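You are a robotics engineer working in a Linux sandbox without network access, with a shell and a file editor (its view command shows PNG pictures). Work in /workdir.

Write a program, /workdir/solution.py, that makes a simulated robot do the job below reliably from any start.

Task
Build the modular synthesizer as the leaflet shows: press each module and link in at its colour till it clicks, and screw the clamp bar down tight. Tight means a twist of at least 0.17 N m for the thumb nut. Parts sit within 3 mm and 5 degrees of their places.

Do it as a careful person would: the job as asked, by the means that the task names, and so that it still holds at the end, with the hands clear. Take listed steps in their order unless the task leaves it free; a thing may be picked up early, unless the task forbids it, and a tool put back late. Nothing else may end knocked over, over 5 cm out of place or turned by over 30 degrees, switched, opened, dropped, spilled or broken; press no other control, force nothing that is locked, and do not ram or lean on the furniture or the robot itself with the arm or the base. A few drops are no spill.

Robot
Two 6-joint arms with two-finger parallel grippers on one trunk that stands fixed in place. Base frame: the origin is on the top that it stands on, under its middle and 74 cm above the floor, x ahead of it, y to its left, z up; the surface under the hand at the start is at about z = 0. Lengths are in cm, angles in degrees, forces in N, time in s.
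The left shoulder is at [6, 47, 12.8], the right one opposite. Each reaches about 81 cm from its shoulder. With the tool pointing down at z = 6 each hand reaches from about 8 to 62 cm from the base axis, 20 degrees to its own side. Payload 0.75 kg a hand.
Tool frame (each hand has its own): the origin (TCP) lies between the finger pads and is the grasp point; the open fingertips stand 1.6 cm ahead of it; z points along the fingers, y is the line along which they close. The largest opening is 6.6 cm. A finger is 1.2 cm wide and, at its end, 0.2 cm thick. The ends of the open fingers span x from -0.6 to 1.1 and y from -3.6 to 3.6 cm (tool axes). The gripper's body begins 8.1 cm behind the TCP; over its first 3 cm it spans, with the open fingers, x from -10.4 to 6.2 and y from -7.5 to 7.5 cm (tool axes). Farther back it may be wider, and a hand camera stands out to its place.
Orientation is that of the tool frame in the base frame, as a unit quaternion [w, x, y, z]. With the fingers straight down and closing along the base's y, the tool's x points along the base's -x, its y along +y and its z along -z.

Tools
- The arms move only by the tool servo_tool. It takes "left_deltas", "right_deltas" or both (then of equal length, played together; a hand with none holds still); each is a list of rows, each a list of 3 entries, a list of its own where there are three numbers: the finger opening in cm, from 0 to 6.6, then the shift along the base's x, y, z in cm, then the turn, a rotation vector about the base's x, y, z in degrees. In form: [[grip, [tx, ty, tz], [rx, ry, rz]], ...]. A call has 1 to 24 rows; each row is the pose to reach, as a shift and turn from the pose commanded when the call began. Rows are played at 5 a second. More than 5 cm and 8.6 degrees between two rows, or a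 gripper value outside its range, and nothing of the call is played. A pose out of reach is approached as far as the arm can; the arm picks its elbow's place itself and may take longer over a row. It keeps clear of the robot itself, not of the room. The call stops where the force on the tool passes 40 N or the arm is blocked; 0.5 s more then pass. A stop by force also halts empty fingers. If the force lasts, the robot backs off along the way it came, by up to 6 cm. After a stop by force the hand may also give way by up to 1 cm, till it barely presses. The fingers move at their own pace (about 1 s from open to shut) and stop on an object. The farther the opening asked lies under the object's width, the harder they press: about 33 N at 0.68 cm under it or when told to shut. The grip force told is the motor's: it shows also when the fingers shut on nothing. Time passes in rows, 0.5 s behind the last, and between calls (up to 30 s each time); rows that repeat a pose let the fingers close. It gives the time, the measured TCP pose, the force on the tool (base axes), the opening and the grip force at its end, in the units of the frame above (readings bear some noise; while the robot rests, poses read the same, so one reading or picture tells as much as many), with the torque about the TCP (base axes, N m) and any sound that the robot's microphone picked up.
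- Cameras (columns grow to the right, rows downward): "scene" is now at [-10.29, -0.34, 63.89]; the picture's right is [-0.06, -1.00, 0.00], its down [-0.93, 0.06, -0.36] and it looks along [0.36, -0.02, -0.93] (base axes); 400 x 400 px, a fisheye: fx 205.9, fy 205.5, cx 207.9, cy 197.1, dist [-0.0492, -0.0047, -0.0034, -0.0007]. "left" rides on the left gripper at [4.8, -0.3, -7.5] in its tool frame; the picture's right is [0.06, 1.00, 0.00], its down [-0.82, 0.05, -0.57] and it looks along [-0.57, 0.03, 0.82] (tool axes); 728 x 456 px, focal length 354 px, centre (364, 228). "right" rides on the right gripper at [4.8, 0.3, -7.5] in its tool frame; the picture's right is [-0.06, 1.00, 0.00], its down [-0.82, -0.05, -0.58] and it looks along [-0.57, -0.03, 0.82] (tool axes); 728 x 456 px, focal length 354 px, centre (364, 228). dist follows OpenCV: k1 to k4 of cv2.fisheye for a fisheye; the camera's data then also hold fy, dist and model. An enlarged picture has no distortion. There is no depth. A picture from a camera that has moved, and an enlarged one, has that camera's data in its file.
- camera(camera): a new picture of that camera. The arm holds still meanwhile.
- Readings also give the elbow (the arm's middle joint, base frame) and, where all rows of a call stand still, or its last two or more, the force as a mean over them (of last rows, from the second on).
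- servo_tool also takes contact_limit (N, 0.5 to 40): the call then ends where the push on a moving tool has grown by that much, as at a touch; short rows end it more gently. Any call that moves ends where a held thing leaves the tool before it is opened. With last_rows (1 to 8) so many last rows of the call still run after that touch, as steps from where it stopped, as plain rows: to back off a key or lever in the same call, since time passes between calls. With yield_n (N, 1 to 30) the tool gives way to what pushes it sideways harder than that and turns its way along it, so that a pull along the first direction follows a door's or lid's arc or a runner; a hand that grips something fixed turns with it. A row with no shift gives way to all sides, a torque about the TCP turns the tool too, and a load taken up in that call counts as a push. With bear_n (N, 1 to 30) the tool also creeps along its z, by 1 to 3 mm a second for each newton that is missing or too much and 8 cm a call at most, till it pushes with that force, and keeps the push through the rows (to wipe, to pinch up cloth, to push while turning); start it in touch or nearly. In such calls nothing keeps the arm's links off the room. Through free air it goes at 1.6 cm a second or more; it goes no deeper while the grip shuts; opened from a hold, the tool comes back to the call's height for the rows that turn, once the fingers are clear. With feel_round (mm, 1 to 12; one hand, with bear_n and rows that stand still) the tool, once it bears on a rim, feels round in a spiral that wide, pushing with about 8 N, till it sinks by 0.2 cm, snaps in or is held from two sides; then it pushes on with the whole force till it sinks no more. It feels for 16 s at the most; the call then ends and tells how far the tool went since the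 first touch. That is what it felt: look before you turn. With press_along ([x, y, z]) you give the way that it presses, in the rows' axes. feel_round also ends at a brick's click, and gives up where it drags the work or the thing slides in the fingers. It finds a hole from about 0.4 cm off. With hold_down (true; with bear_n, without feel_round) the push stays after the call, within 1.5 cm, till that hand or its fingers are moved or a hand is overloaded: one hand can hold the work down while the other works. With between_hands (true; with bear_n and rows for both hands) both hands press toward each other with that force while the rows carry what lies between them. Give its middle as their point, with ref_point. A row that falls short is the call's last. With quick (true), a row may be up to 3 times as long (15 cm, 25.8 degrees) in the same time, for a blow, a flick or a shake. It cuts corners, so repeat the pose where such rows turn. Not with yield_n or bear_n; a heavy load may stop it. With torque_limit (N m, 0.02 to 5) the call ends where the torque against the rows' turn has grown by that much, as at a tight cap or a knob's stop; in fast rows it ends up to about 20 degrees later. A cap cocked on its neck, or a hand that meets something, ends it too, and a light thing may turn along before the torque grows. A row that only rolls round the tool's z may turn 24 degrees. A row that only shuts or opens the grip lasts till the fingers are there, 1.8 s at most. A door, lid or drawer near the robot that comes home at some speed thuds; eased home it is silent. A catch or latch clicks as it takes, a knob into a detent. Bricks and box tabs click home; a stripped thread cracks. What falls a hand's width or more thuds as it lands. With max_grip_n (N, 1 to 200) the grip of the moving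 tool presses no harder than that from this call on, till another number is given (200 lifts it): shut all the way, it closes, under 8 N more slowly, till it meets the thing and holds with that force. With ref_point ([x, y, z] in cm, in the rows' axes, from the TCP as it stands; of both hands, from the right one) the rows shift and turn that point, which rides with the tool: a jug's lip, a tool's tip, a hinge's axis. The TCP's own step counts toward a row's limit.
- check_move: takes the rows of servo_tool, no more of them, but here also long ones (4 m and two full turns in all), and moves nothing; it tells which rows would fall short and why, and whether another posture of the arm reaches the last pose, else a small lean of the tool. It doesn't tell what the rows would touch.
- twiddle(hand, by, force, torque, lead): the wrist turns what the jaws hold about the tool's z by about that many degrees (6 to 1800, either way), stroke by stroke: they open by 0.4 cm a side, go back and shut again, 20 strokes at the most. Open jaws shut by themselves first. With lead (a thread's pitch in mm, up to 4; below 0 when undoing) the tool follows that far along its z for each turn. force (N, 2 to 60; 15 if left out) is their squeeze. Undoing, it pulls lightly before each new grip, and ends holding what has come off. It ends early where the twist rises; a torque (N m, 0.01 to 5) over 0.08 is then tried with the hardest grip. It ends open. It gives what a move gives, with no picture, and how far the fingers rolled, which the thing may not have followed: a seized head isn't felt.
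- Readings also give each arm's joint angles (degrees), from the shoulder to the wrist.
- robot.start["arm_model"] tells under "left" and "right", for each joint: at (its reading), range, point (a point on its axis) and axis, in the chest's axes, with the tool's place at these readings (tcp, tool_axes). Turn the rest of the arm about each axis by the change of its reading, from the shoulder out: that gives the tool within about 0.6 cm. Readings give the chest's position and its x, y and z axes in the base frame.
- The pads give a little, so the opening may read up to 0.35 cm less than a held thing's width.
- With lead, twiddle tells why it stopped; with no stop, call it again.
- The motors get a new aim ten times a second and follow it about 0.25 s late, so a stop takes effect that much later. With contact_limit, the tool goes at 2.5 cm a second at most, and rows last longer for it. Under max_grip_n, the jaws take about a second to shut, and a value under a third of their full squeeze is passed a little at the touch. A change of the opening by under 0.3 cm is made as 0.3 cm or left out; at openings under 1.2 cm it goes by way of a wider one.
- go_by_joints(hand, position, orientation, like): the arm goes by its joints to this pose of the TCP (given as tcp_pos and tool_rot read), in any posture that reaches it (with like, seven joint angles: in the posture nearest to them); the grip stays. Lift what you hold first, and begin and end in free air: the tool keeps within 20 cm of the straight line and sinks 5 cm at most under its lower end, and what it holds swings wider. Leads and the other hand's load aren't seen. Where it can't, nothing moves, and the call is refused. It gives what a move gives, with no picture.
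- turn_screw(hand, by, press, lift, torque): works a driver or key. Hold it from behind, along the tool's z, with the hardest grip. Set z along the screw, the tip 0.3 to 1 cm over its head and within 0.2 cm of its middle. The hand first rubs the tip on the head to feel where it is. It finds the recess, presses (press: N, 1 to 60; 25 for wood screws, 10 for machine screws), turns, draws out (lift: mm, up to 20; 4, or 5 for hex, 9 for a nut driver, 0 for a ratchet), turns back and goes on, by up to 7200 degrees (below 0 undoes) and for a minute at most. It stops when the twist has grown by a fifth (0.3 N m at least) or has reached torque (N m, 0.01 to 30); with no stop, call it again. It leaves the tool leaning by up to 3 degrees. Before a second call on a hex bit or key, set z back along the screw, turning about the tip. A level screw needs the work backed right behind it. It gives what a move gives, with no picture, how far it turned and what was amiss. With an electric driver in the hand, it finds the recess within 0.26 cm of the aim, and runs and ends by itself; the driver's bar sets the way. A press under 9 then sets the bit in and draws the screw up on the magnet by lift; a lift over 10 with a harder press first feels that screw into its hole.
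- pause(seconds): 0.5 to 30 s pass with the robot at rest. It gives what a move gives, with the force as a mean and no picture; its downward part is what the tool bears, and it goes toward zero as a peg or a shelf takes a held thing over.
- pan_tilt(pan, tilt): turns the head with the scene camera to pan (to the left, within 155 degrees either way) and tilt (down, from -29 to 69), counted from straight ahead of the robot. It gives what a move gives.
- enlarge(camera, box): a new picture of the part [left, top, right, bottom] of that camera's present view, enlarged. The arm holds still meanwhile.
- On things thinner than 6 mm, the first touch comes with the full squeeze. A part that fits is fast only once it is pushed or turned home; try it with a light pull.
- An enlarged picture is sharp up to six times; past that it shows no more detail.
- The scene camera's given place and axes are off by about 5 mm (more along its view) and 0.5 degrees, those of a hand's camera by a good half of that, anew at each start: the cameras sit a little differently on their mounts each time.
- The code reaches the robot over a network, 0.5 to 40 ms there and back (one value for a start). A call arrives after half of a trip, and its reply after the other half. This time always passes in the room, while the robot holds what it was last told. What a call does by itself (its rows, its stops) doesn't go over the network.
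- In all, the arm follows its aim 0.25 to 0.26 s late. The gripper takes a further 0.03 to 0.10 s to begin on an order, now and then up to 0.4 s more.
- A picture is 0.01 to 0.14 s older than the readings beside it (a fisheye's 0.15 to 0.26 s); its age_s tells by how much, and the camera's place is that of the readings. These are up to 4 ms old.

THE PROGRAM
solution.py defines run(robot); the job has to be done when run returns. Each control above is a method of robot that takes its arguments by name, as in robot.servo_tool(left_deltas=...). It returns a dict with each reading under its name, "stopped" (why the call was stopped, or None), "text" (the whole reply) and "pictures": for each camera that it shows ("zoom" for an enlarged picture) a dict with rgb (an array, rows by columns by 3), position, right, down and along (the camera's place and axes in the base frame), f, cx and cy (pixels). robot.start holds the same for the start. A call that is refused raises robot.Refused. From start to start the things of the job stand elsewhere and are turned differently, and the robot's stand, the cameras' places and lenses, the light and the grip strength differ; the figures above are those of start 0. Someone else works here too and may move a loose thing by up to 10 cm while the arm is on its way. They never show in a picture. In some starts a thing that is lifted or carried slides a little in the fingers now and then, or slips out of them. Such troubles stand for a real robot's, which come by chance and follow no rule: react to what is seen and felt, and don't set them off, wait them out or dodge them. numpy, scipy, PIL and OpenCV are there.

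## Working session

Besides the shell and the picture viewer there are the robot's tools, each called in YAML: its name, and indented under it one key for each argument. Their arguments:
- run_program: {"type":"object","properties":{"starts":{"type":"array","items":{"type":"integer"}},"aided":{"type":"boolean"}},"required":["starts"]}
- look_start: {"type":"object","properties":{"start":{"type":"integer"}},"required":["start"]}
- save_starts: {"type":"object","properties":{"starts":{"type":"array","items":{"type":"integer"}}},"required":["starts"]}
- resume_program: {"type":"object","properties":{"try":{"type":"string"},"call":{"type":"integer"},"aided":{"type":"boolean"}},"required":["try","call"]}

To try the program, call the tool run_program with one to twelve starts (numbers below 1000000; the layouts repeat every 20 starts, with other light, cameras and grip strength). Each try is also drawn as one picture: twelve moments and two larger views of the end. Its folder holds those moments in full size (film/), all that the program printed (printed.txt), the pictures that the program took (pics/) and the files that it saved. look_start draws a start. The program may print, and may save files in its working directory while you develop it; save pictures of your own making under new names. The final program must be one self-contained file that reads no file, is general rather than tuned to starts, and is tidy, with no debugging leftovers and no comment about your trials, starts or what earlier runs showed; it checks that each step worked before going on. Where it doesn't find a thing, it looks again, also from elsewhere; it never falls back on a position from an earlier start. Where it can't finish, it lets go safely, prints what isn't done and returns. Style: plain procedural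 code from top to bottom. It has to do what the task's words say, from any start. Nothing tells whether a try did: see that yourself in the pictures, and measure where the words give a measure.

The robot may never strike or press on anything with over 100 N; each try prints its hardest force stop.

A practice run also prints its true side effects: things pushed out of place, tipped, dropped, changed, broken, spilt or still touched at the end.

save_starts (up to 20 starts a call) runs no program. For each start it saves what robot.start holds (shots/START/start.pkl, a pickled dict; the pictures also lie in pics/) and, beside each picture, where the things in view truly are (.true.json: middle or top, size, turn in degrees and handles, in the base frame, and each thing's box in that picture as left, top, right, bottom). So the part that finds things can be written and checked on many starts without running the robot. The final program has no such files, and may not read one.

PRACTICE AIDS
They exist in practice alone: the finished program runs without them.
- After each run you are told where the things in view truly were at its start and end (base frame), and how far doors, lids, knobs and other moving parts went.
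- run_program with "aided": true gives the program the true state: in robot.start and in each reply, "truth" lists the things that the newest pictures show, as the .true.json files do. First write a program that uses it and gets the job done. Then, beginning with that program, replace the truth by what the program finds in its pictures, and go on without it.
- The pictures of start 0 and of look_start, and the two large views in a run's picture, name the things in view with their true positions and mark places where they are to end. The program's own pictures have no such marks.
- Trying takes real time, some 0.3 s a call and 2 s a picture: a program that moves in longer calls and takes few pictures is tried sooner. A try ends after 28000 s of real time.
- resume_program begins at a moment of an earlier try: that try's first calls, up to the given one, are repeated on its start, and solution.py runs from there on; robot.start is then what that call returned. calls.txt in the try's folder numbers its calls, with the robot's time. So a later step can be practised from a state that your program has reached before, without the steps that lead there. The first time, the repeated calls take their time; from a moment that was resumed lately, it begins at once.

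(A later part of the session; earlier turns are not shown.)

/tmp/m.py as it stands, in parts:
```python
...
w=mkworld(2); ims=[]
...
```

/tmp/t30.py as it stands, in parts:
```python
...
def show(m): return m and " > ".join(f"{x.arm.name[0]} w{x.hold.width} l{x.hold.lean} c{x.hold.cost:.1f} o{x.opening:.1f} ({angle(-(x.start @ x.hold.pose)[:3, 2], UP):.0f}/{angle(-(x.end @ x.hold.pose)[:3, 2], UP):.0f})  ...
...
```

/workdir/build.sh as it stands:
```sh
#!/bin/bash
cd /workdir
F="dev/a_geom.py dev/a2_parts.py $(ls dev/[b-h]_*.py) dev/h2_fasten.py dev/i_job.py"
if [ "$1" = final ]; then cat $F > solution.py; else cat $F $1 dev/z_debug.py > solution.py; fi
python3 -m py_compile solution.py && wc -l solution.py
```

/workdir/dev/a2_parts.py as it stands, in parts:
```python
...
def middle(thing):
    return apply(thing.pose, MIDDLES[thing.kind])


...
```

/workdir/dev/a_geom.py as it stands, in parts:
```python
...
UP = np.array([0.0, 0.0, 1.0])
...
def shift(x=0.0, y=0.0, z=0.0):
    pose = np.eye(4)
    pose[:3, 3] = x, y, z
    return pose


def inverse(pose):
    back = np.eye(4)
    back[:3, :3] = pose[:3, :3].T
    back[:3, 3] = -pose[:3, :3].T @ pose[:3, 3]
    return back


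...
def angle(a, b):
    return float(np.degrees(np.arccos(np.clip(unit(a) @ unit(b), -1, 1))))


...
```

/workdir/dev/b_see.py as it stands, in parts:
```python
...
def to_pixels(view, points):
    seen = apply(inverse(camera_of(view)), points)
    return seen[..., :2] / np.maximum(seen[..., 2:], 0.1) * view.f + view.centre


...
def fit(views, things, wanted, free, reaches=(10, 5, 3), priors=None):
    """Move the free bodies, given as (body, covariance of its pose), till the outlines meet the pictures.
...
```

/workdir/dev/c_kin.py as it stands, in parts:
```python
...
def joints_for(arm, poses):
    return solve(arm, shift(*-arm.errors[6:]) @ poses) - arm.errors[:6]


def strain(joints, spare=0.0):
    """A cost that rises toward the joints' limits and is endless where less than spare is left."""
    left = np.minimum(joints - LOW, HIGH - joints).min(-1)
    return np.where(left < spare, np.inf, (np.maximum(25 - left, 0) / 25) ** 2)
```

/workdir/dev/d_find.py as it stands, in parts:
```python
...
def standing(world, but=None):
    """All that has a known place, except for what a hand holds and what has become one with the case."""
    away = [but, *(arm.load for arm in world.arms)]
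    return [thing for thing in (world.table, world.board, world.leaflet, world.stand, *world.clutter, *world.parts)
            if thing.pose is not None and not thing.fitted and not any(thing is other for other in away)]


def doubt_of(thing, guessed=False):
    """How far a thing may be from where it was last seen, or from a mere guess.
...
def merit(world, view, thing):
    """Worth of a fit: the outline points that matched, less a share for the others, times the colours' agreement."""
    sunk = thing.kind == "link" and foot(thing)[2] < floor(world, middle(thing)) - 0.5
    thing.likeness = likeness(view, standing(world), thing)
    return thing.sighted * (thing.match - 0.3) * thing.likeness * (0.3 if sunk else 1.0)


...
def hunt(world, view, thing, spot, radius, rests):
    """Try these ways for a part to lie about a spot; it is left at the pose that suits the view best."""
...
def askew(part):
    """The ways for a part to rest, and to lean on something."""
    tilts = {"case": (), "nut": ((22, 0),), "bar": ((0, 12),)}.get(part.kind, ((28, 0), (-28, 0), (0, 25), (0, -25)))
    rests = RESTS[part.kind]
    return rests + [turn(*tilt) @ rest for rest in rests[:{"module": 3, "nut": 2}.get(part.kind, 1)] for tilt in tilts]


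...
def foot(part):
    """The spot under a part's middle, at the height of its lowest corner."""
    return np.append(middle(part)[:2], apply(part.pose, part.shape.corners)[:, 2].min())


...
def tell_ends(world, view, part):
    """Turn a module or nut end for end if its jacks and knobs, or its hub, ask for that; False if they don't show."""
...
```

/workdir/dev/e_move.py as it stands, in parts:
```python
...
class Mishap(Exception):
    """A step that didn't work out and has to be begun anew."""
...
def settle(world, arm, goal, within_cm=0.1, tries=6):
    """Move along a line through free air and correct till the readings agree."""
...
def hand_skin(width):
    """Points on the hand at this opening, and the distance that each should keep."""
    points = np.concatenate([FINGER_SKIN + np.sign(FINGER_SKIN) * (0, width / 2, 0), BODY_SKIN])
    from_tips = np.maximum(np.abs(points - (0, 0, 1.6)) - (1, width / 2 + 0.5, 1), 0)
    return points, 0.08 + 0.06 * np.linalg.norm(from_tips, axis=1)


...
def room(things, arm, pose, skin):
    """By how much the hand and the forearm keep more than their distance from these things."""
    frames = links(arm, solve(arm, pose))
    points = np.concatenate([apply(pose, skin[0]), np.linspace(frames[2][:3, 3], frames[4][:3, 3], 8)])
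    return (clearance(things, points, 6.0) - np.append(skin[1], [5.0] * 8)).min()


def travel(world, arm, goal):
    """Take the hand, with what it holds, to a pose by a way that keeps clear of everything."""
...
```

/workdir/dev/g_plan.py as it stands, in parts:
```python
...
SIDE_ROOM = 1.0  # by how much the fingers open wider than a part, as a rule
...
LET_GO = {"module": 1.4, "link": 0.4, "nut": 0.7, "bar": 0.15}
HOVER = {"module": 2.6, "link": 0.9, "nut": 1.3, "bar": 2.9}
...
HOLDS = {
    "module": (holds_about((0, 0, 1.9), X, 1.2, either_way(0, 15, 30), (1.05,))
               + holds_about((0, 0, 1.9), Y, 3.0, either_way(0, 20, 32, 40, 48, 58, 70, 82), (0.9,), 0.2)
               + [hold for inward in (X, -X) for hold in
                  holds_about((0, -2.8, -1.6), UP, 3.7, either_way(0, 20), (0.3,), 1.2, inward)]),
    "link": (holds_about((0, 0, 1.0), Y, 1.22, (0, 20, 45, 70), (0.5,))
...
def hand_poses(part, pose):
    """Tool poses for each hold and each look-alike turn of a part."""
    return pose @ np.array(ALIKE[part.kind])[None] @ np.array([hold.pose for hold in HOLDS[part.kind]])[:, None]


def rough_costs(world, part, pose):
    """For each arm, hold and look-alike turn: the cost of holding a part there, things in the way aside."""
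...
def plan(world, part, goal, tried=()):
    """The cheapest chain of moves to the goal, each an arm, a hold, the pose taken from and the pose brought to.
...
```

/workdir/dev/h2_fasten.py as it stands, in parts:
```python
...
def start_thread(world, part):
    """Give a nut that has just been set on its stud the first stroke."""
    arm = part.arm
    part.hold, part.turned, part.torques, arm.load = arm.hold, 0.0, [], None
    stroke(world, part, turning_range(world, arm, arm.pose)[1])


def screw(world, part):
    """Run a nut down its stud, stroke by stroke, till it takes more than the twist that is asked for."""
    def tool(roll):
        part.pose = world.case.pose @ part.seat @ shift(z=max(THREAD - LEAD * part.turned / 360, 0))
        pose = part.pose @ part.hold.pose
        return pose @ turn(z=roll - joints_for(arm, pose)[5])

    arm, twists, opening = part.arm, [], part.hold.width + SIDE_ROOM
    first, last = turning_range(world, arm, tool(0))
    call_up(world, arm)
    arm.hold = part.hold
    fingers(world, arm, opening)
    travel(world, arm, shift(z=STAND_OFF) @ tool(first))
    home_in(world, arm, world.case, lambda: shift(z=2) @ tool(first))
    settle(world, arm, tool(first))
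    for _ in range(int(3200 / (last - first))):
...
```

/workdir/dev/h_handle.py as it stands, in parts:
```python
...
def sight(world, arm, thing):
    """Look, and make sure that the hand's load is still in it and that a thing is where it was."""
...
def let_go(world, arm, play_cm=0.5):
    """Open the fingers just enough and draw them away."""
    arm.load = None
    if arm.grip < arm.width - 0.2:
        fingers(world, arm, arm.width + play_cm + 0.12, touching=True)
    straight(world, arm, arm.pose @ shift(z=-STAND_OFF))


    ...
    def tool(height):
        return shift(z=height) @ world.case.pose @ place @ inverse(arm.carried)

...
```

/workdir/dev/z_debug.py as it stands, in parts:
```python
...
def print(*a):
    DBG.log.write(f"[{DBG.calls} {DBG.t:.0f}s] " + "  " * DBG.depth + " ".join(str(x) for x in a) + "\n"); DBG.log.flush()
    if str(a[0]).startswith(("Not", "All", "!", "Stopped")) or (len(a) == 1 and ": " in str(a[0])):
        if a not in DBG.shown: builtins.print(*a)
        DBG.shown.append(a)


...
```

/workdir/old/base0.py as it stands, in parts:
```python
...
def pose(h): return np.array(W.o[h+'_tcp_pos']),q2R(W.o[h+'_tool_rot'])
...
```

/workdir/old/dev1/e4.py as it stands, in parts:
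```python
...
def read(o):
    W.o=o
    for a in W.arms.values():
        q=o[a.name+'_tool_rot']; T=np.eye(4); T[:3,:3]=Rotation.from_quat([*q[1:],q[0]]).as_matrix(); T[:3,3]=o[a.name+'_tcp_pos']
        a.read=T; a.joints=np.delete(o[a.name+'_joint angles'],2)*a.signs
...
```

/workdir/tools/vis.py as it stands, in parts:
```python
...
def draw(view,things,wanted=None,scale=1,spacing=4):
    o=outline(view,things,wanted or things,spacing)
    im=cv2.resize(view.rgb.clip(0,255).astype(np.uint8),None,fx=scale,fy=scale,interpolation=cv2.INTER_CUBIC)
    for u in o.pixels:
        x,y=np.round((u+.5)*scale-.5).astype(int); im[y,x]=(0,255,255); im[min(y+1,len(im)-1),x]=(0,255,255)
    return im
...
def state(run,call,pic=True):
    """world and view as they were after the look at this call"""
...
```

View /workdir/view/a.png

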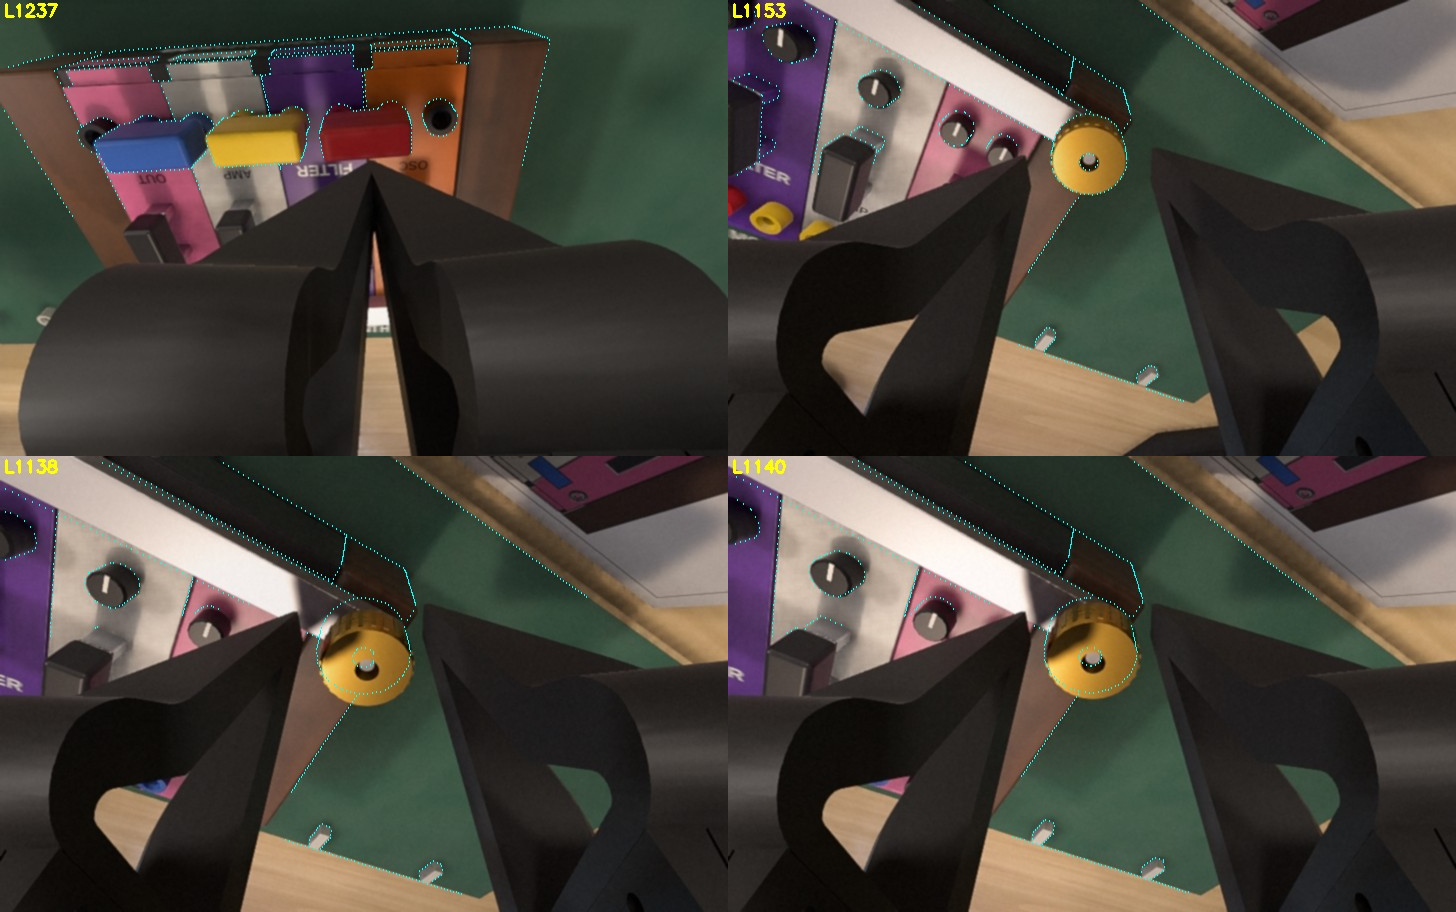

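```bash
cd /workdir && cat > /tmp/st.py <<'EOF'
import glob,re,sys
rows=[]
for f in sorted(sum([glob.glob(f'/workdir/runs/{p}_*/log.txt') for p in sys.argv[1:]],[])):
    cur=None
    for l in open(f):
        if 'fit_part' in l:
            if cur and cur['t']: rows.append(cur)
            cur=dict(run=f.split('/')[3],name=l.split('fit_part')[1].split()[0],t=[],g=0,n=0,c=[]) if 'nut' in l else None
        m=re.search(r'STROKE (\d+) ([\d.]+) idle (\S+).* w (\S+) grip (\S+) case \[(.*)\] (\S+)',l)
        if m and cur is not None:
            cur['g']=float(m.group(5)); cur['n']=int(m.group(1)); cur['c'].append(float(m.group(7)))
            if float(m.group(2))>0.09: cur['t'].append(float(m.group(2)))
for r in sorted(rows,key=lambda r:r['g'])[:30]: print(r['run'],r['name'],r['g'],r['n'],r['t'],round(r['c'][-1]-r['c'][0],1))
print(len(rows), sorted(len(r['t']) for r in rows)[-15:], max(r['g'] for r in rows))
EOF
python3 /tmp/st.py 028 030 033
```

```text
033_start130 right 24.1 2729 [0.24, 0.12, 0.16, 0.16, 0.2, 0.21, 0.23, 0.24] -5.9
033_start130 left 24.2 2196 [0.18, 0.25] 1.6
028_start110 left 24.8 2170 [0.25] 1.3
028_start110 right 25.3 2177 [0.28] 0.0
033_start136 left 25.6 2325 [0.26] 0.6
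028_start100 right 25.8 2330 [0.25, 0.18, 0.15, 0.24] -0.5
033_start136 right 25.8 2210 [0.26] -0.4
028_start100 left 26.1 2181 [0.16, 0.32] 1.9
033_start127 left 27.1 2173 [0.28] 3.5
028_start108 left 27.3 2160 [0.28] 0.4
033_start127 right 27.3 2198 [0.28] -0.9
033_start133 left 27.6 2220 [0.16, 0.25] 0.0
028_start108 right 27.8 2194 [0.36] -0.1
033_start133 right 27.8 2197 [0.27] -0.6
033_start131 right 28.7 2229 [0.32] -1.0
028_start101 right 29.0 2231 [0.31] -0.2
033_start131 left 29.0 2181 [0.11, 0.26] 0.6
028_start101 left 29.1 2181 [0.25] 1.4
033_start137 right 29.5 2178 [0.29] 0.3
033_start137 left 30.2 2594 [0.17, 0.3] 0.5
030_start117 left 31.9 2169 [0.25] 0.5
030_start117 right 32.0 2198 [0.29] -0.3
028_start111 right 32.6 2177 [0.29] -0.4
033_start129 left 32.6 2297 [0.29] 0.4
028_start109 left 32.7 2314 [0.26] 0.7
028_start111 left 32.7 2183 [0.29] 1.7
028_start104 left 32.8 2297 [0.28] 1.9
028_start104 right 32.8 2188 [0.27] 0.0
028_start107 left 32.8 2217 [0.22, 0.28] 0.1
033_start126 left 32.8 2180 [0.36] 0.3
52 [1, 1, 1, 1, 1, 2, 2, 2, 2, 2, 2, 2, 2, 4, 8] 33.8
```

```bash
cd /workdir && python3 - <<'EOF'
def sub(f,old,new):
    s=open(f).read(); assert s.count(old)==1,(f,old); open(f,'w').write(s.replace(old,new))
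f='dev/h2_fasten.py'
sub(f,"part.hold, part.turned, part.torques, arm.load = arm.hold, 0.0, [], None","part.hold, part.turned, part.torques, part.twists, arm.load = arm.hold, 0.0, [], [], None")
sub(f,"arm, twists, opening = part.arm, [], part.hold.width + SIDE_ROOM","arm, twists, opening = part.arm, part.twists, part.hold.width + SIDE_ROOM")
EOF
cat tools/drop.py
```

```text
real_insert, DROPPED = insert, set()


def insert(world, arm, place):
    part = arm.load
    if part.name not in DROPPED:
        DROPPED.add(part.name)
        rng = np.random.default_rng(int(abs(world.robot.start["left_tcp_pos"][0] * 1000)) + len(DROPPED))
        goal = shift(z=LIFT[part.kind] + 2) @ world.case.pose @ place @ inverse(arm.carried)
        if rng.random() < 0.8:
            for _ in range(10):
                p = shift(*rng.uniform(-3, 3, 2), rng.uniform(-1, 4)) @ goal
                if np.isfinite(strain(joints_for(arm, p), 2)) and room(standing(world), arm, p, load_skin(arm)) > 0.5:
                    goal = p
                    break
            travel(world, arm, goal)
            print("DROP", part.name, middle(part))
            fingers(world, arm, min(arm.width + 2.5, OPEN)); fingers(world, arm, 0)
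            raise Mishap("test drop")
    return real_insert(world, arm, place)
```

```bash
cd /workdir && cat > tools/drop2.py <<'EOF'

real_insert, DROPPED = insert, set()


def insert(world, arm, place):
    part = arm.load
    if part.name not in DROPPED and part.kind in ("link", "nut") and "right" not in part.name:
        DROPPED.add(part.name)
        rng = np.random.default_rng(int(abs(world.robot.start["left_tcp_pos"][0] * 1000)) + len(DROPPED))
        for _ in range(20):
            step = (rng.uniform(-0.5, 0.5), rng.choice([1.0, 1.0, -1.0]) * rng.uniform(0.5, 1.2)) if part.kind == "link" else (rng.uniform(-1.0, 1.0), rng.uniform(0.6, 1.2))
            goal = shift(z=HOVER[part.kind] + 0.1) @ world.case.pose @ shift(*step) @ place @ inverse(arm.carried)
            if np.isfinite(strain(joints_for(arm, goal), 2)) and room(standing(world), arm, goal, hand_skin(arm.width + 0.8)) > 0:
                travel(world, arm, shift(z=3) @ goal); sight(world, arm, world.case); settle(world, arm, goal, 0.2)
                print("DROP", part.name, middle(part), step)
                let_go(world, arm, 0.6); part.pose = None
                raise Mishap("test drop")
    return real_insert(world, arm, place)
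EOF
./build.sh tools/drop2.py
```

```text
2069 solution.py
```

run_program:
  starts: [112,117,103,119,106,101]

```text
start 112: the program ran to its end; ended at 1635 s after 1210 calls; force stops 0; side effects: none; picture: runs/034_start112/film.png
truly, at the start (base frame, cm): synthesizer case middle [33.5, -5.6, 4.5], turned 91.0 degrees; clamp bar middle [20.8, -27.6, 2.4], turned -90.0 degrees; orange oscillator module middle [39.9, -35.9, 2.9], turned -122.0 degrees; purple filter module middle [34.3, 9.9, 4.1], turned -92.0 degrees; white amplifier module middle [36.2, 16.9, 2.9], turned 88.0 degrees; pink output module middle [34.3, -24.1, 4.1], turned -93.0 degrees; red shorting link middle [19.0, 12.3, 1.7], turned 107.0 degrees; yellow shorting link middle [11.7, 7.5, 0.6], turned -88.0 degrees; blue shorting link middle [24.0, 23.5, 1.7], turned 35.0 degrees; synthesizer kit board middle [30.8, -7.1, 1.0], turned -90.0 degrees; synthesizer leaflet middle [53.9, -7.1, 13.3], turned -90.0 degrees; yellow kids t-shirt middle [31.2, 37.7, 2.7], its own corners (two of the hem, then the upper outer ends) [[24.3, 39.2, 0.1], [37.8, 48.7, 0.7], [38.8, 35.0, 0.2], [31.0, 36.4, 0.1]], the middle of its top edge [37.4, 34.9, 0.6], 20% lying open
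truly, at the end (base frame, cm): synthesizer case middle [33.4, -5.7, 4.5], turned 91.0 degrees; clamp bar middle [27.7, -5.9, 6.1], turned -89.0 degrees; orange oscillator module middle [33.5, -11.2, 4.9], turned 92.0 degrees; purple filter module middle [33.4, -7.5, 4.9], turned 91.0 degrees; white amplifier module middle [33.4, -3.8, 4.9], turned 91.0 degrees; pink output module middle [33.3, -0.1, 4.9], turned 91.0 degrees; thumb nut middle [27.9, -14.8, 7.3], turned 138.0 degrees; red shorting link middle [19.0, 12.3, 1.7], turned 107.0 degrees; yellow shorting link middle [11.7, 7.5, 0.6], turned -88.0 degrees; blue shorting link middle [43.5, -1.5, 1.7], turned 94.0 degrees; yellow kids t-shirt middle [31.2, 37.7, 2.7], its own corners (two of the hem, then the upper outer ends) [[24.3, 39.2, 0.1], [37.8, 48.7, 0.7], [38.8, 35.0, 0.2], [31.0, 36.4, 0.1]], the middle of its top edge [37.4, 34.9, 0.6], 20% lying open
left thumb nut: test drop
left thumb nut: tight at 0.35 N m
right thumb nut: tight at 0.29 N m
blue link: test drop
blue link: no hand can take it as it lies
Not done: blue link, yellow link, red link
! calls 1210 cpu 124

start 117: the program ran to its end; ended at 643 s after 518 calls; force stops 1, the hardest at 40 N; side effects: none; picture: runs/034_start117/film.png
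truly, at the start (base frame, cm): synthesizer case middle [33.3, -7.1, 4.5], turned -90.0 degrees; clamp bar middle [20.8, -27.6, 2.4], turned -90.0 degrees; orange oscillator module middle [36.6, -37.6, 2.9], turned 21.0 degrees; purple filter module middle [34.3, 9.9, 4.1], turned -92.0 degrees; white amplifier module middle [34.3, 18.4, 4.1], turned -88.0 degrees; pink output module middle [35.6, -21.8, 2.9], turned 97.0 degrees; red shorting link middle [14.7, 9.5, 0.6], turned -74.0 degrees; blue shorting link middle [20.6, 22.1, 1.7], turned 157.0 degrees; synthesizer kit board middle [30.8, -7.1, 1.0], turned -90.0 degrees; synthesizer leaflet middle [53.9, -7.1, 13.3], turned -90.0 degrees; yellow kids t-shirt middle [31.2, 37.7, 2.7], its own corners (two of the hem, then the upper outer ends) [[24.3, 39.2, 0.1], [37.8, 48.7, 0.7], [38.8, 35.0, 0.2], [31.0, 36.4, 0.1]], the middle of its top edge [37.4, 34.9, 0.6], 20% lying open
truly, at the end (base frame, cm): synthesizer case middle [33.3, -7.1, 4.5], turned -90.0 degrees; clamp bar middle [38.9, -7.2, 6.2], turned 90.0 degrees; orange oscillator module middle [33.3, -1.5, 4.9], turned -90.0 degrees; purple filter module middle [33.3, -5.3, 5.0], turned -90.0 degrees; white amplifier module middle [33.3, -9.0, 5.0], turned -90.0 degrees; pink output module middle [33.3, -12.7, 5.0], turned -90.0 degrees; thumb nut middle [11.5, -11.1, 0.8], turned -108.0 degrees; thumb nut middle [43.9, 0.9, 2.0], turned 136.0 degrees; red shorting link middle [14.7, 9.5, 0.6], turned -74.0 degrees; blue shorting link middle [20.6, 22.2, 1.7], turned 157.0 degrees; synthesizer kit board middle [30.8, -7.1, 1.0], turned -90.0 degrees; synthesizer leaflet middle [53.9, -7.1, 13.3], turned -90.0 degrees; yellow kids t-shirt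 middle [31.2, 37.7, 2.7], its own corners (two of the hem, then the upper outer ends) [[24.3, 39.2, 0.1], [37.8, 48.7, 0.7], [38.8, 35.0, 0.2], [31.0, 36.4, 0.1]], the middle of its top edge [37.4, 34.9, 0.6], 20% lying open
pink module: it didn't click
left thumb nut: the left thumb nut isn't where it was
left thumb nut: the left hand can't reach that far
Not done: left thumb nut, right thumb nut, blue link, yellow link, red link
! calls 518 cpu 60

start 103: the program ran to its end; ended at 1675 s after 1037 calls; force stops 0; side effects: none; picture: runs/034_start103/film.png
truly, at the start (base frame, cm): synthesizer case middle [33.3, -7.1, 4.5], turned -90.0 degrees; clamp bar middle [20.8, -27.6, 2.4], turned -90.0 degrees; orange oscillator module middle [30.3, -38.3, 2.9], turned 54.0 degrees; purple filter module middle [34.3, 9.9, 4.1], turned -92.0 degrees; white amplifier module middle [36.2, 16.1, 2.9], turned 98.0 degrees; pink output module middle [35.4, -27.9, 2.9], turned 78.0 degrees; thumb nut middle [14.4, -23.9, 0.8], turned 47.0 degrees; blue shorting link middle [14.5, 27.6, 0.6], turned -56.0 degrees; synthesizer kit board middle [30.8, -7.1, 1.0], turned -90.0 degrees; synthesizer leaflet middle [54.2, -8.6, 13.3], turned -89.0 degrees; yellow kids t-shirt middle [31.2, 37.7, 2.7], its own corners (two of the hem, then the upper outer ends) [[24.3, 39.2, 0.1], [37.8, 48.7, 0.7], [38.8, 35.0, 0.2], [31.0, 36.4, 0.1]], the middle of its top edge [37.4, 34.9, 0.6], 20% lying open
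truly, at the end (base frame, cm): synthesizer case middle [33.3, -7.1, 4.5], turned -90.0 degrees; clamp bar middle [38.9, -7.2, 6.1], turned 90.0 degrees; orange oscillator module middle [33.3, -1.5, 4.9], turned -90.0 degrees; purple filter module middle [33.3, -5.3, 5.0], turned -90.0 degrees; white amplifier module middle [33.3, -8.9, 4.9], turned -90.0 degrees; pink output module middle [33.3, -12.6, 4.9], turned -90.0 degrees; thumb nut middle [14.7, -14.4, 0.8], turned -17.0 degrees; thumb nut middle [44.3, 1.1, 1.6], turned 176.0 degrees; blue shorting link middle [14.5, 27.6, 0.6], turned -56.0 degrees; yellow kids t-shirt middle [31.2, 37.7, 2.7], its own corners (two of the hem, then the upper outer ends) [[24.3, 39.2, 0.1], [37.8, 48.7, 0.7], [38.8, 35.0, 0.2], [31.0, 36.4, 0.1]], the middle of its top edge [37.4, 34.9, 0.6], 20% lying open
left thumb nut: test drop
left thumb nut: it can't be found
left thumb nut: the fingers missed it
left thumb nut: no hand can take it as it lies
Not done: left thumb nut, right thumb nut, blue link, yellow link, red link
! calls 1037 cpu 262

start 119: the program ran to its end; ended at 2152 s after 1580 calls; force stops 0; side effects: none; picture: runs/034_start119/film.png
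truly, at the start (base frame, cm): synthesizer case middle [31.3, 6.4, 4.5], turned 2.0 degrees; clamp bar middle [20.8, -17.6, 2.4], turned -90.0 degrees; orange oscillator module middle [36.0, -29.7, 3.0], turned -78.0 degrees; purple filter module middle [32.3, 20.2, 2.9], turned -109.0 degrees; white amplifier module middle [34.3, 28.4, 4.1], turned -88.0 degrees; pink output module middle [34.3, -14.1, 4.1], turned -93.0 degrees; thumb nut middle [13.0, -3.6, 0.8], turned 152.0 degrees; thumb nut middle [15.6, -15.5, 0.8], turned 135.0 degrees; red shorting link middle [10.7, 18.3, 0.6], turned 93.0 degrees; synthesizer kit board middle [30.8, 2.9, 1.0], turned -90.0 degrees; synthesizer leaflet middle [54.2, 1.8, 13.3], turned -91.0 degrees; yellow kids t-shirt middle [31.2, 47.7, 2.7], its own corners (two of the hem, then the upper outer ends) [[24.3, 49.2, 0.1], [37.8, 58.7, 0.7], [38.8, 45.0, 0.2], [31.0, 46.4, 0.1]], the middle of its top edge [37.4, 44.9, 0.6], 20% lying open
truly, at the end (base frame, cm): synthesizer case middle [31.3, 6.4, 4.5], turned 1.0 degrees; clamp bar middle [31.2, 12.0, 6.1], turned 1.0 degrees; orange oscillator module middle [25.8, 6.3, 4.9], turned 2.0 degrees; purple filter module middle [29.5, 6.3, 4.9], turned 2.0 degrees; white amplifier module middle [33.2, 6.4, 4.9], turned 2.0 degrees; pink output module middle [36.9, 6.5, 4.9], turned 1.0 degrees; thumb nut middle [40.2, 12.3, 7.3], turned 115.0 degrees; thumb nut middle [22.2, 11.9, 7.3], turned 88.0 degrees; red shorting link middle [10.3, 18.2, 0.6], turned 97.0 degrees; yellow shorting link middle [32.2, -2.3, 2.4], turned -53.0 degrees; blue shorting link middle [35.2, 1.8, 6.9], turned -179.0 degrees; yellow kids t-shirt middle [31.2, 47.7, 2.7], its own corners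 (two of the hem, then the upper outer ends) [[24.3, 49.2, 0.1], [37.8, 58.7, 0.7], [38.8, 45.0, 0.2], [31.0, 46.4, 0.1]], the middle of its top edge [37.4, 44.9, 0.6], 20% lying open
purple module: the purple module isn't where it was
left thumb nut: test drop
left thumb nut: the left thumb nut isn't where it was
left thumb nut: tight at 0.30 N m
right thumb nut: tight at 0.27 N m
blue link: test drop
yellow link: test drop
yellow link: it can't be found
yellow link: no hand can take it as it lies
Not done: yellow link, red link
! calls 1580 cpu 220

start 106: the program ran to its end; ended at 2046 s after 1639 calls; force stops 1, the hardest at 43 N; side effects: none; picture: runs/034_start106/film.png
truly, at the start (base frame, cm): synthesizer case middle [33.3, 2.9, 4.5], turned -90.0 degrees; clamp bar middle [20.8, -17.6, 2.4], turned -90.0 degrees; orange oscillator module middle [27.8, -26.2, 2.9], turned 168.0 degrees; purple filter module middle [34.3, 19.9, 4.1], turned -92.0 degrees; white amplifier module middle [32.6, 31.0, 2.9], turned -82.0 degrees; pink output module middle [31.2, -10.9, 2.9], turned -93.0 degrees; thumb nut middle [14.3, -12.2, 0.8], turned -105.0 degrees; red shorting link middle [19.9, 25.4, 1.7], turned 2.0 degrees; yellow shorting link middle [12.3, 15.3, 0.6], turned -174.0 degrees; blue shorting link middle [8.7, 25.1, 0.6], turned -123.0 degrees; synthesizer kit board middle [30.8, 2.9, 1.0], turned -90.0 degrees; synthesizer leaflet middle [53.9, 2.9, 13.3], turned -90.0 degrees; yellow kids t-shirt middle [31.2, 47.7, 2.7], its own corners (two of the hem, then the upper outer ends) [[24.3, 49.2, 0.1], [37.8, 58.7, 0.7], [38.8, 45.0, 0.2], [31.0, 46.4, 0.1]], the middle of its top edge [37.4, 44.9, 0.6], 20% lying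 open
truly, at the end (base frame, cm): synthesizer case middle [33.2, 3.1, 4.5], turned -90.0 degrees; clamp bar middle [38.9, 3.2, 6.1], turned 90.0 degrees; orange oscillator module middle [33.1, 8.6, 4.9], turned -90.0 degrees; purple filter module middle [33.1, 4.9, 4.9], turned -89.0 degrees; white amplifier module middle [33.2, 1.2, 4.9], turned -90.0 degrees; pink output module middle [33.2, -2.5, 4.9], turned -90.0 degrees; red shorting link middle [19.8, 25.5, 1.7], turned 2.0 degrees; yellow shorting link middle [28.5, 3.3, 7.0], turned -93.0 degrees; blue shorting link middle [28.5, -0.7, 6.9], turned 90.0 degrees; yellow kids t-shirt middle [31.2, 47.7, 2.7], its own corners (two of the hem, then the upper outer ends) [[24.3, 49.2, 0.1], [37.8, 58.7, 0.7], [38.8, 45.0, 0.2], [31.0, 46.4, 0.1]], the middle of its top edge [37.4, 44.9, 0.6], 20% lying open
left thumb nut: tight at 0.30 N m
right thumb nut: tight at 0.27 N m
blue link: test drop
yellow link: test drop
yellow link: it didn't click
yellow link: the yellow link isn't where it was
Not done: yellow link, red link
! calls 1639 cpu 150

start 101: the program ran to its end; ended at 1963 s after 1398 calls; force stops 0; side effects: none; picture: runs/034_start101/film.png
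truly, at the start (base frame, cm): synthesizer case middle [33.3, 2.9, 4.5], turned -90.0 degrees; clamp bar middle [20.8, -17.6, 2.4], turned -90.0 degrees; orange oscillator module middle [39.2, -27.7, 2.9], turned -168.0 degrees; purple filter module middle [34.3, 19.9, 4.1], turned -92.0 degrees; white amplifier module middle [35.1, 32.2, 2.9], turned -96.0 degrees; pink output module middle [34.3, -14.1, 4.1], turned -93.0 degrees; thumb nut middle [14.3, -6.9, 0.8], turned -117.0 degrees; thumb nut middle [13.1, 5.6, 0.8], turned -75.0 degrees; red shorting link middle [16.8, 22.6, 0.9], turned -45.0 degrees; yellow shorting link middle [18.5, 17.0, 1.7], turned 144.0 degrees; blue shorting link middle [30.7, 25.5, 1.7], turned 107.0 degrees; synthesizer kit board middle [30.8, 2.9, 1.0], turned -90.0 degrees; synthesizer leaflet middle [53.9, 2.9, 13.3], turned -90.0 degrees; yellow kids t-shirt middle [31.2, 47.7, 2.7], its own corners (two of the hem, then the upper outer ends) [[24.3, 49.2, 0.1], [37.8, 58.7, 0.7], [38.8, 45.0, 0.2], [31.0, 46.4, 0.1]], the middle of its top edge [37.4, 44.9, 0.6], 20% lying open
truly, at the end (base frame, cm): synthesizer case middle [33.0, 3.1, 4.5], turned -89.0 degrees; clamp bar middle [38.6, 3.2, 6.1], turned 91.0 degrees; orange oscillator module middle [32.9, 8.6, 4.9], turned -89.0 degrees; purple filter module middle [33.0, 4.9, 4.9], turned -89.0 degrees; white amplifier module middle [33.0, 1.2, 4.9], turned -89.0 degrees; pink output module middle [33.1, -2.5, 4.9], turned -89.0 degrees; thumb nut middle [38.5, 12.2, 7.3], turned 96.0 degrees; thumb nut middle [38.9, -5.8, 7.3], turned 125.0 degrees; red shorting link middle [16.5, 22.5, 0.6], turned -43.0 degrees; yellow shorting link middle [30.3, 3.6, 6.2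], turned 107.0 degrees; blue shorting link middle [28.4, -0.7, 6.9], turned 90.0 degrees; yellow kids t-shirt middle [31.2, 47.7, 2.7], its own corners (two of the hem, then the upper outer ends) [[24.3, 49.2, 0.1], [37.8, 58.7, 0.7], [38.8, 45.0, 0.2], [31.0, 46.4, 0.1]], the middle of its top edge [37.4, 44.9, 0.6], 20% lying open
purple module: the purple module isn't where it was
left thumb nut: test drop
left thumb nut: tight at 0.29 N m
right thumb nut: tight at 0.26 N m
blue link: test drop
blue link: no hand can take it as it lies
yellow link: test drop
yellow link: no hand can take it as it lies
Not done: yellow link, red link
! calls 1398 cpu 249
```

```bash
cd /workdir; grep -n "" runs/034_start117/log.txt | sed -n '/fit_part  pink/,$p' | cut -c1-200 | sed 's/look \(left\|right\) err \[[^]]*\]/look \1/' | head -110
```

```text
123:[296 371s] fit_part  pink module
124:[296 371s]   carry  pink module 
125:[296 371s]     locate  pink module
126:[296 371s]       inspect  pink module
127:[299 375s]         look right | case 272/0.80; pink module 243/0.64; clamp bar 70/0.97; left thumb nut 22/0.95; right thumb nut 19/0.95
128:[299 375s]         favour pink module 0.44
129:[299 375s]     plan r w3.0 l40 (47/40) from [ 35.54 -22.37   3.05] t87 to [ 33.1  -12.76   6.72]
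130:[299 375s]     pick  pink module 
131:[303 382s]       look right | case 188/0.39; pink module 253/0.66
132:[306 385s]       look right | case 154/0.49; pink module 240/0.69
133:[311 390s]       look right | case 82/0.28; clamp bar 44/0.84; right thumb nut 20/0.90; pink module 139/0.89 | carried [-0.03 -0.   -0.1
134:[311 390s]     insert  right 
135:[316 401s]       look right | case 455/0.73; pink module 141/0.91 | carried [-0.01  0.04 -0.2   1.03  0.81  0.7 ] w 2.92 like 0.90
136:[322 407s]       settle left [ 0.2  -0.1   0.03 -0.33 -0.32 -0.25] [-1.3  0.5 -2.7]
137:[323 407s]       look right | case 405/0.70; pink module 116/0.92 | carried [-0.04 -0.   -0.14 -0.03  0.98  0.24] w 2.92 like 0.91
138:[326 409s]       look right | case 419/0.70; left thumb nut 14/1.00; pink module 136/0.91 | carried [-0.02 -0.02 -0.17 -0.18  0.78  0.18
139:[329 412s]       look right | case 426/0.64; left thumb nut 18/1.00; pink module 118/0.90 | carried [-0.04 -0.02 -0.13 -0.28  0.97  0.15
140:[330 412s]       HEAD pink module [-0.05 -0.05] 135/0.91 case 701/0.73
141:[344 425s]       LOWER pink module 0.09 [-0.08  0.25] F 1.5
142:[346 428s]   press  pink module
143:[350 434s]     look right | case 152/0.86; pink module 264/0.79; left thumb nut 21/0.95
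144:[353 436s]     look right | case 152/0.82; pink module 270/0.79; left thumb nut 12/1.00
145:[354 436s]     look right | case 157/0.83; pink module 270/0.77; left thumb nut 12/1.00
146:[362 443s]     LOWER None -0.02 [0.07 0.04] F 3.7
147:[371 452s]        reply servo_tool ['stops so far: 1, the hardest at 40 N', 'stopped in row 2 (right hand): the force on the tool passed its limit at 40 N (the readings are from after the stop); t
148:[371 452s]     PRESS 33 [ 0.29 -0.41 -1.21] [1.7 2.2 0.2] False
149:[372 453s]     MISHAP it didn't click
150:[372 453s]   pink module: it didn't click
151:[372 453s]   recover 
152:[372 453s]     survey 
153:[381 460s]   in_seat  pink module
154:[385 468s]     look right | case 502/0.73; pink module 167/0.68; clamp bar 47/0.87; blue link 16/0.69; yellow link 20/1.00; red link 23/
155:[385 468s]     favour pink module 0.3
156:[385 468s]     favour pink module 0.59
157:[385 468s]   press  pink module
158:[391 481s]     look right | case 188/0.84; pink module 234/0.76; left thumb nut 18/1.00
159:[394 483s]     look right | case 182/0.82; pink module 224/0.73; left thumb nut 12/1.00
160:[395 483s]     look right | case 182/0.86; pink module 225/0.73; left thumb nut 12/1.00
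161:[407 494s]     LOWER None -1.21 [0.05 0.06] F 4.5
162:[410 497s]        reply servo_tool ['heard: snap', 'stops so far: 1, the hardest at 40 N']
163:[410 497s]     PRESS 15 [ 0.01  0.07 -1.35] [ 0.7  1.3 15.1] True
164:[411 499s]     confirm  right pink module
165:[412 499s]       look right | case 180/0.81; pink module 250/0.73; left thumb nut 12/1.00
166:[412 499s] fit_part  clamp bar
167:[412 499s]   carry  clamp bar 
168:[412 499s]     locate  clamp bar
169:[412 499s]       inspect  clamp bar
170:[415 504s]         look right | case 88/0.53; clamp bar 109/0.61
171:[415 504s]     plan r w1.4 l0 (1/0) from [ 20.65 -27.55   1.91] t1 to [38.92 -7.08  5.77]
172:[415 504s]     pick  clamp bar 
173:[420 513s]       look right | case 22/0.82; clamp bar 185/1.00
174:[423 515s]       look right | case 14/0.86; clamp bar 182/1.00
175:[428 520s]       look right | clamp bar 147/0.88 | carried [-0.09  0.    0.09 -0.29 -0.67 -0.05] w 1.3 like 1.00
176:[428 520s]     insert  right 
177:[432 530s]       look right | case 363/0.56; clamp bar 149/0.99 | carried [ 0.11  0.01  0.2  -0.08 -1.12  0.1 ] w 1.3 like 0.93
178:[437 534s]       look right | case 355/0.52; clamp bar 147/1.00 | carried [ 0.14  0.    0.2   0.21 -1.21  0.11] w 1.3 like 0.95
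179:[439 535s]       look right | case 334/0.53; clamp bar 148/0.99 | carried [ 0.24  0.    0.2   0.58 -1.56  0.09] w 1.3 like 0.94
180:[446 541s]       look right | case 346/0.54; clamp bar 146/1.00 | carried [ 0.21 -0.01  0.2   1.09 -1.51  0.12] w 1.3 like 0.91
181:[447 541s]       HEAD clamp bar [ 0.1  -0.03] 106/0.80 case 870/0.76
182:[462 556s]       LOWER clamp bar -0.26 [0.08 0.  ] F 3.5
183:[464 558s]   confirm  right clamp bar
184:[465 558s]     look right | case 396/0.52; clamp bar 144/0.88
185:[465 558s] fit_part  left thumb nut
186:[465 558s]   carry  left thumb nut 
187:[465 558s]     locate  left thumb nut
188:[465 558s]       inspect  left thumb nut
189:[469 565s]         look right | case 38/0.66; left thumb nut 53/0.96; right thumb nut 54/0.98
190:[469 565s]         relief 0.02
191:[469 565s]         hunt left thumb nut 33 [15.77 -9.8   0.96] tilt 1 53/0.92/0.99
192:[469 565s]         relief 0.02
193:[469 565s]     plan l w2.5 l0 (2/0) from [15.74 -9.81  0.06] t2 to [39.    1.89  7.22]
194:[469 565s]     pick  left thumb nut 
195:[478 585s]       look left | left thumb nut 67/0.00; right thumb nut 56/0.95
196:[478 585s]       MISHAP the left thumb nut isn't where it was
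197:[478 585s]     MISHAP the left thumb nut isn't where it was
198:[478 585s]   left thumb nut: the left thumb nut isn't where it was
199:[478 585s]   recover 
200:[478 585s]     survey 
201:[488 596s]     find left thumb nut True (array([13.84, -1.07,  0.99]), 1, '')
202:[488 596s]   carry  left thumb nut 
203:[488 596s]     locate  left thumb nut
204:[488 596s]       inspect  left thumb nut
205:[492 605s]         look right | case 32/0.31; left thumb nut 53/1.00; blue link 28/0.68; yellow link 15/1.00; red link 41/1.00
206:[492 605s]         relief 0.02
207:[492 605s]         hunt left thumb nut 36 [13.86 -1.11  0.98] tilt 1 53/1.00/0.97
208:[492 605s]         relief 0.02
209:[492 605s]     plan l w2.5 l0 (2/0) from [13.84 -1.14  0.12] t2 to [39.    1.89  7.22]
210:[492 605s]     pick  left thumb nut 
211:[500 623s]       look left | case 141/0.70; left thumb nut 66/0.91; right thumb nut 35/0.89; red link 21/1.00
212:[506 629s]       settle left [ 0.13 -0.06 -0.1  -0.26  0.03  0.06] [-2.7  9.2 -0.3]
213:[507 629s]       look left | case 141/0.67; left thumb nut 65/0.94; right thumb nut 30/0.90; red link 17/1.00
214:[512 634s]       look left | case 82/0.59; right thumb nut 15/1.00; left thumb nut 48/0.71 | carried [ 0.   -0.    0.07  0.07 -0.2  -0.1
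215:[512 634s]     range left (np.float64(-35.0), np.float64(155.0))
216:[512 634s]     insert  left 
217:[515 640s]       look left | case 284/0.59; left thumb nut 48/0.81 | carried [ 0.03  0.    0.04  0.5   0.37 -0.04] w 2.38 like 0.88
218:[517 642s]       settle left [ 0.04 -0.06 -0.29  0.03  0.17  0.05] [-11.9  16.8  -3.9]
219:[517 642s]       DROP left thumb nut [39.6   1.89  9.84] (0.10849202618657494, 0.639491376381805)
220:[518 644s]          reply servo_tool ['heard: thud', 'stops so far: 1, the hardest at 40 N']
221:[518 644s]       MISHAP the left hand can't reach that far
222:[518 644s]     MISHAP the left hand can't reach that far
223:[518 644s]   left thumb nut: the left hand can't reach that far
224:[518 644s]   recover 
225:[518 644s]     MISHAP the left hand can't reach that far
226:[518 644s]   left thumb nut: the left hand can't reach that far
227:[518 644s]   recover 
228:[518 644s]     MISHAP the left hand can't reach that far
229:[518 644s]   left thumb nut: the left hand can't reach that far
230:[518 644s]   recover 
231:[518 644s]     MISHAP the left hand can't reach that far
232:[518 644s]   left thumb nut: the left hand can't reach that far
```

```bash
cd /workdir && cat > /tmp/t33.py <<'EOF'
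exec(open('/tmp/t30.py').read())
import re
ims=[]
for run in sys.argv[1:]:
    L=open(f'/workdir/runs/{run}/log.txt').readlines(); seen={}
    for i,l in enumerate(L):
        if 'fit_part' in l: name=l.split('fit_part')[1].strip()
        if ' plan None' in l and seen.setdefault(name,0)<2:
            seen[name]+=1
            c=int(l[1:].split()[0]); w,arm,v=state(run,c); p=[p for p in w.parts if p.name==name][0]
            fit([v],standing(w),[p],[(p,doubt_of(p))]); merit(w,v,p); tell_ends(w,v,p)
            if p.kind in('nut','link'): hunt(w,v,p,foot(p),0.8,askew(p)); tell_ends(w,v,p)
            t=time.time(); m=plan(w,p,w.case.pose@shift(z=LET_GO[p.kind])@p.seat)
            print(run[4:],c,name,middle(p).round(1),'z',p.pose[:3,2].round(2),'x',p.pose[:3,0].round(2),f"{p.sighted}/{p.match:.2f} {time.time()-t:.0f}s",show(m))
            costs=rough_costs(w,p,p.pose); tools=hand_poses(p,p.pose); res=[]
            for a,h,k in np.argwhere(np.isfinite(costs)):
                hold=HOLDS[p.kind][h]; tool=tools[h,k]; ar=w.arms[a]; pts,mg=hand_skin(hold.width+0.55)
                per={t.name:min(room([t],ar,q,(pts,0.25*mg)) for q in (tool,tool@shift(z=-3),shift(z=2)@tool)) for t in standing(w,p)}
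                n=min(per,key=per.get); res.append((round(float(per[n]),2),n,ar.name,hold.width,hold.lean,round(hold.cost,1),round(angle(-tool[:3,2],UP))))
            print('  ',len(res),sorted(res,reverse=True)[:3])
            im=draw(v,standing(w),[p,w.board,w.leaflet]); u=to_pixels(v,middle(p)[None])[0].astype(int); x=np.clip(u[0]-150,0,728-300); y=np.clip(u[1]-120,0,456-240)
            im=cv2.resize(im[y:y+240,x:x+300],None,fx=1.25,fy=1.25); cv2.putText(im,f'{run[9:]} {c}',(4,16),0,0.55,(255,255,0),2); ims.append(im)
while len(ims)%4: ims.append(ims[0]*0)
cv2.imwrite('/workdir/view/a.png',np.vstack([np.hstack(ims[k:k+4]) for k in range(0,len(ims),4)])[...,::-1])
EOF
python3 /tmp/t33.py 034_start112 034_start103 034_start119 034_start101
```

```text
start112 1084 blue link [43.8 -1.3  1.6] z [-1.   -0.07  0.03] x [ 0.07 -1.    0.02] 55/0.80 3s None
   76 [(-0.13, 'case', 'right', 3.0, 72, 0.2, 16), (-0.13, 'case', 'left', 3.0, 72, 0.2, 16), (-0.19, 'case', 'right', 3.0, 72, 0.5, 16)]
start112 1099 blue link [43.8 -1.4  1.6] z [-1.   -0.06 -0.  ] x [ 0.06 -1.    0.04] 57/0.81 3s None
   72 [(-0.2, 'case', 'right', 3.0, 72, 0.2, 18), (-0.2, 'case', 'left', 3.0, 72, 0.2, 18), (-0.27, 'case', 'right', 3.0, 72, 0.5, 18)]
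start103 652 left thumb nut [44.7  1.   2.7] z [-0.02 -1.    0.1 ] x [ 1.   -0.02 -0.02] 48/0.56 7s None
   259 [(-0.58, 'case', 'right', 2.5, 60, 2.0, 36), (-0.61, 'case', 'left', 2.5, 100, 2.0, 32), (-0.62, 'case', 'right', 2.5, 80, 2.0, 29)]
start103 667 left thumb nut [44.4  1.8  2.1] z [0.44 0.16 0.88] x [-0.41  0.91  0.03] 19/0.53 4s l w2.5 l40 c2.0 o4.0 (19/40) t28 to [21.  0.  1.] > l w2.5 l0 c0.0 o3.5 (0/0) t0 to [40.  2.  7.]
   310 [(0.4, 'leaflet', 'left', 2.5, 40, 2.0, 13), (0.38, 'board', 'left', 2.5, 40, 2.0, 19), (-0.02, 'leaflet', 'left', 2.5, 45, 0.5, 23)]
start119 1488 yellow link [31.8 -2.1  2.3] z [ 0.   -0.01 -1.  ] x [-0.61  0.79 -0.01] 72/0.90 6s None
   42 [(-0.07, 'case', 'right', 3.0, 130, 0.8, 50), (-0.14, 'case', 'right', 3.0, 130, 0.5, 50), (-0.25, 'case', 'right', 3.0, 130, 0.2, 50)]
start119 1501 yellow link [31.8 -2.1  2.3] z [-0.01 -0.01 -1.  ] x [ 0.61 -0.79  0.01] 71/0.87 5s None
   42 [(-0.1, 'case', 'right', 3.0, 130, 0.8, 49), (-0.17, 'case', 'right', 3.0, 130, 0.5, 49), (-0.27, 'case', 'right', 3.0, 130, 0.2, 49)]
start101 1128 blue link [30.6 -0.5  5.9] z [0.98 0.17 0.08] x [-0.16  0.99 -0.04] 56/0.75 7s None
   80 [(-0.02, 'case', 'right', 1.8, 20, 1.8, 19), (-0.03, 'case', 'right', 1.8, 20, 1.8, 19), (-0.1, 'case', 'right', 3.0, 110, 0.8, 25)]
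start101 1141 blue link [30.4 -0.5  5.9] z [0.98 0.17 0.06] x [-0.17  0.99 -0.01] 55/0.73 7s None
   80 [(-0.1, 'case', 'right', 3.0, 110, 0.8, 23), (-0.1, 'case', 'right', 1.8, 20, 1.8, 20), (-0.1, 'case', 'left', 3.0, 110, 0.8, 23)]
start101 1289 yellow link [30.7  3.6  5.9] z [0.01 0.03 1.  ] x [ 0.28 -0.96  0.02] 30/0.73 3s None
   147 [(-0.15, 'case', 'right', 3.0, 32, 1.2, 31), (-0.15, 'case', 'left', 3.0, 40, 1.2, 41), (-0.15, 'case', 'left', 3.0, 32, 1.2, 31)]
start101 1303 yellow link [30.3  3.3  6.3] z [0.95 0.29 0.06] x [-0.23  0.85 -0.47] 67/0.72 6s None
   68 [(-0.17, 'case', 'left', 3.0, 90, 0.8, 29), (-0.17, 'case', 'left', 3.0, 90, 0.8, 29), (-0.22, 'case', 'left', 3.0, 90, 0.5, 29)]
```

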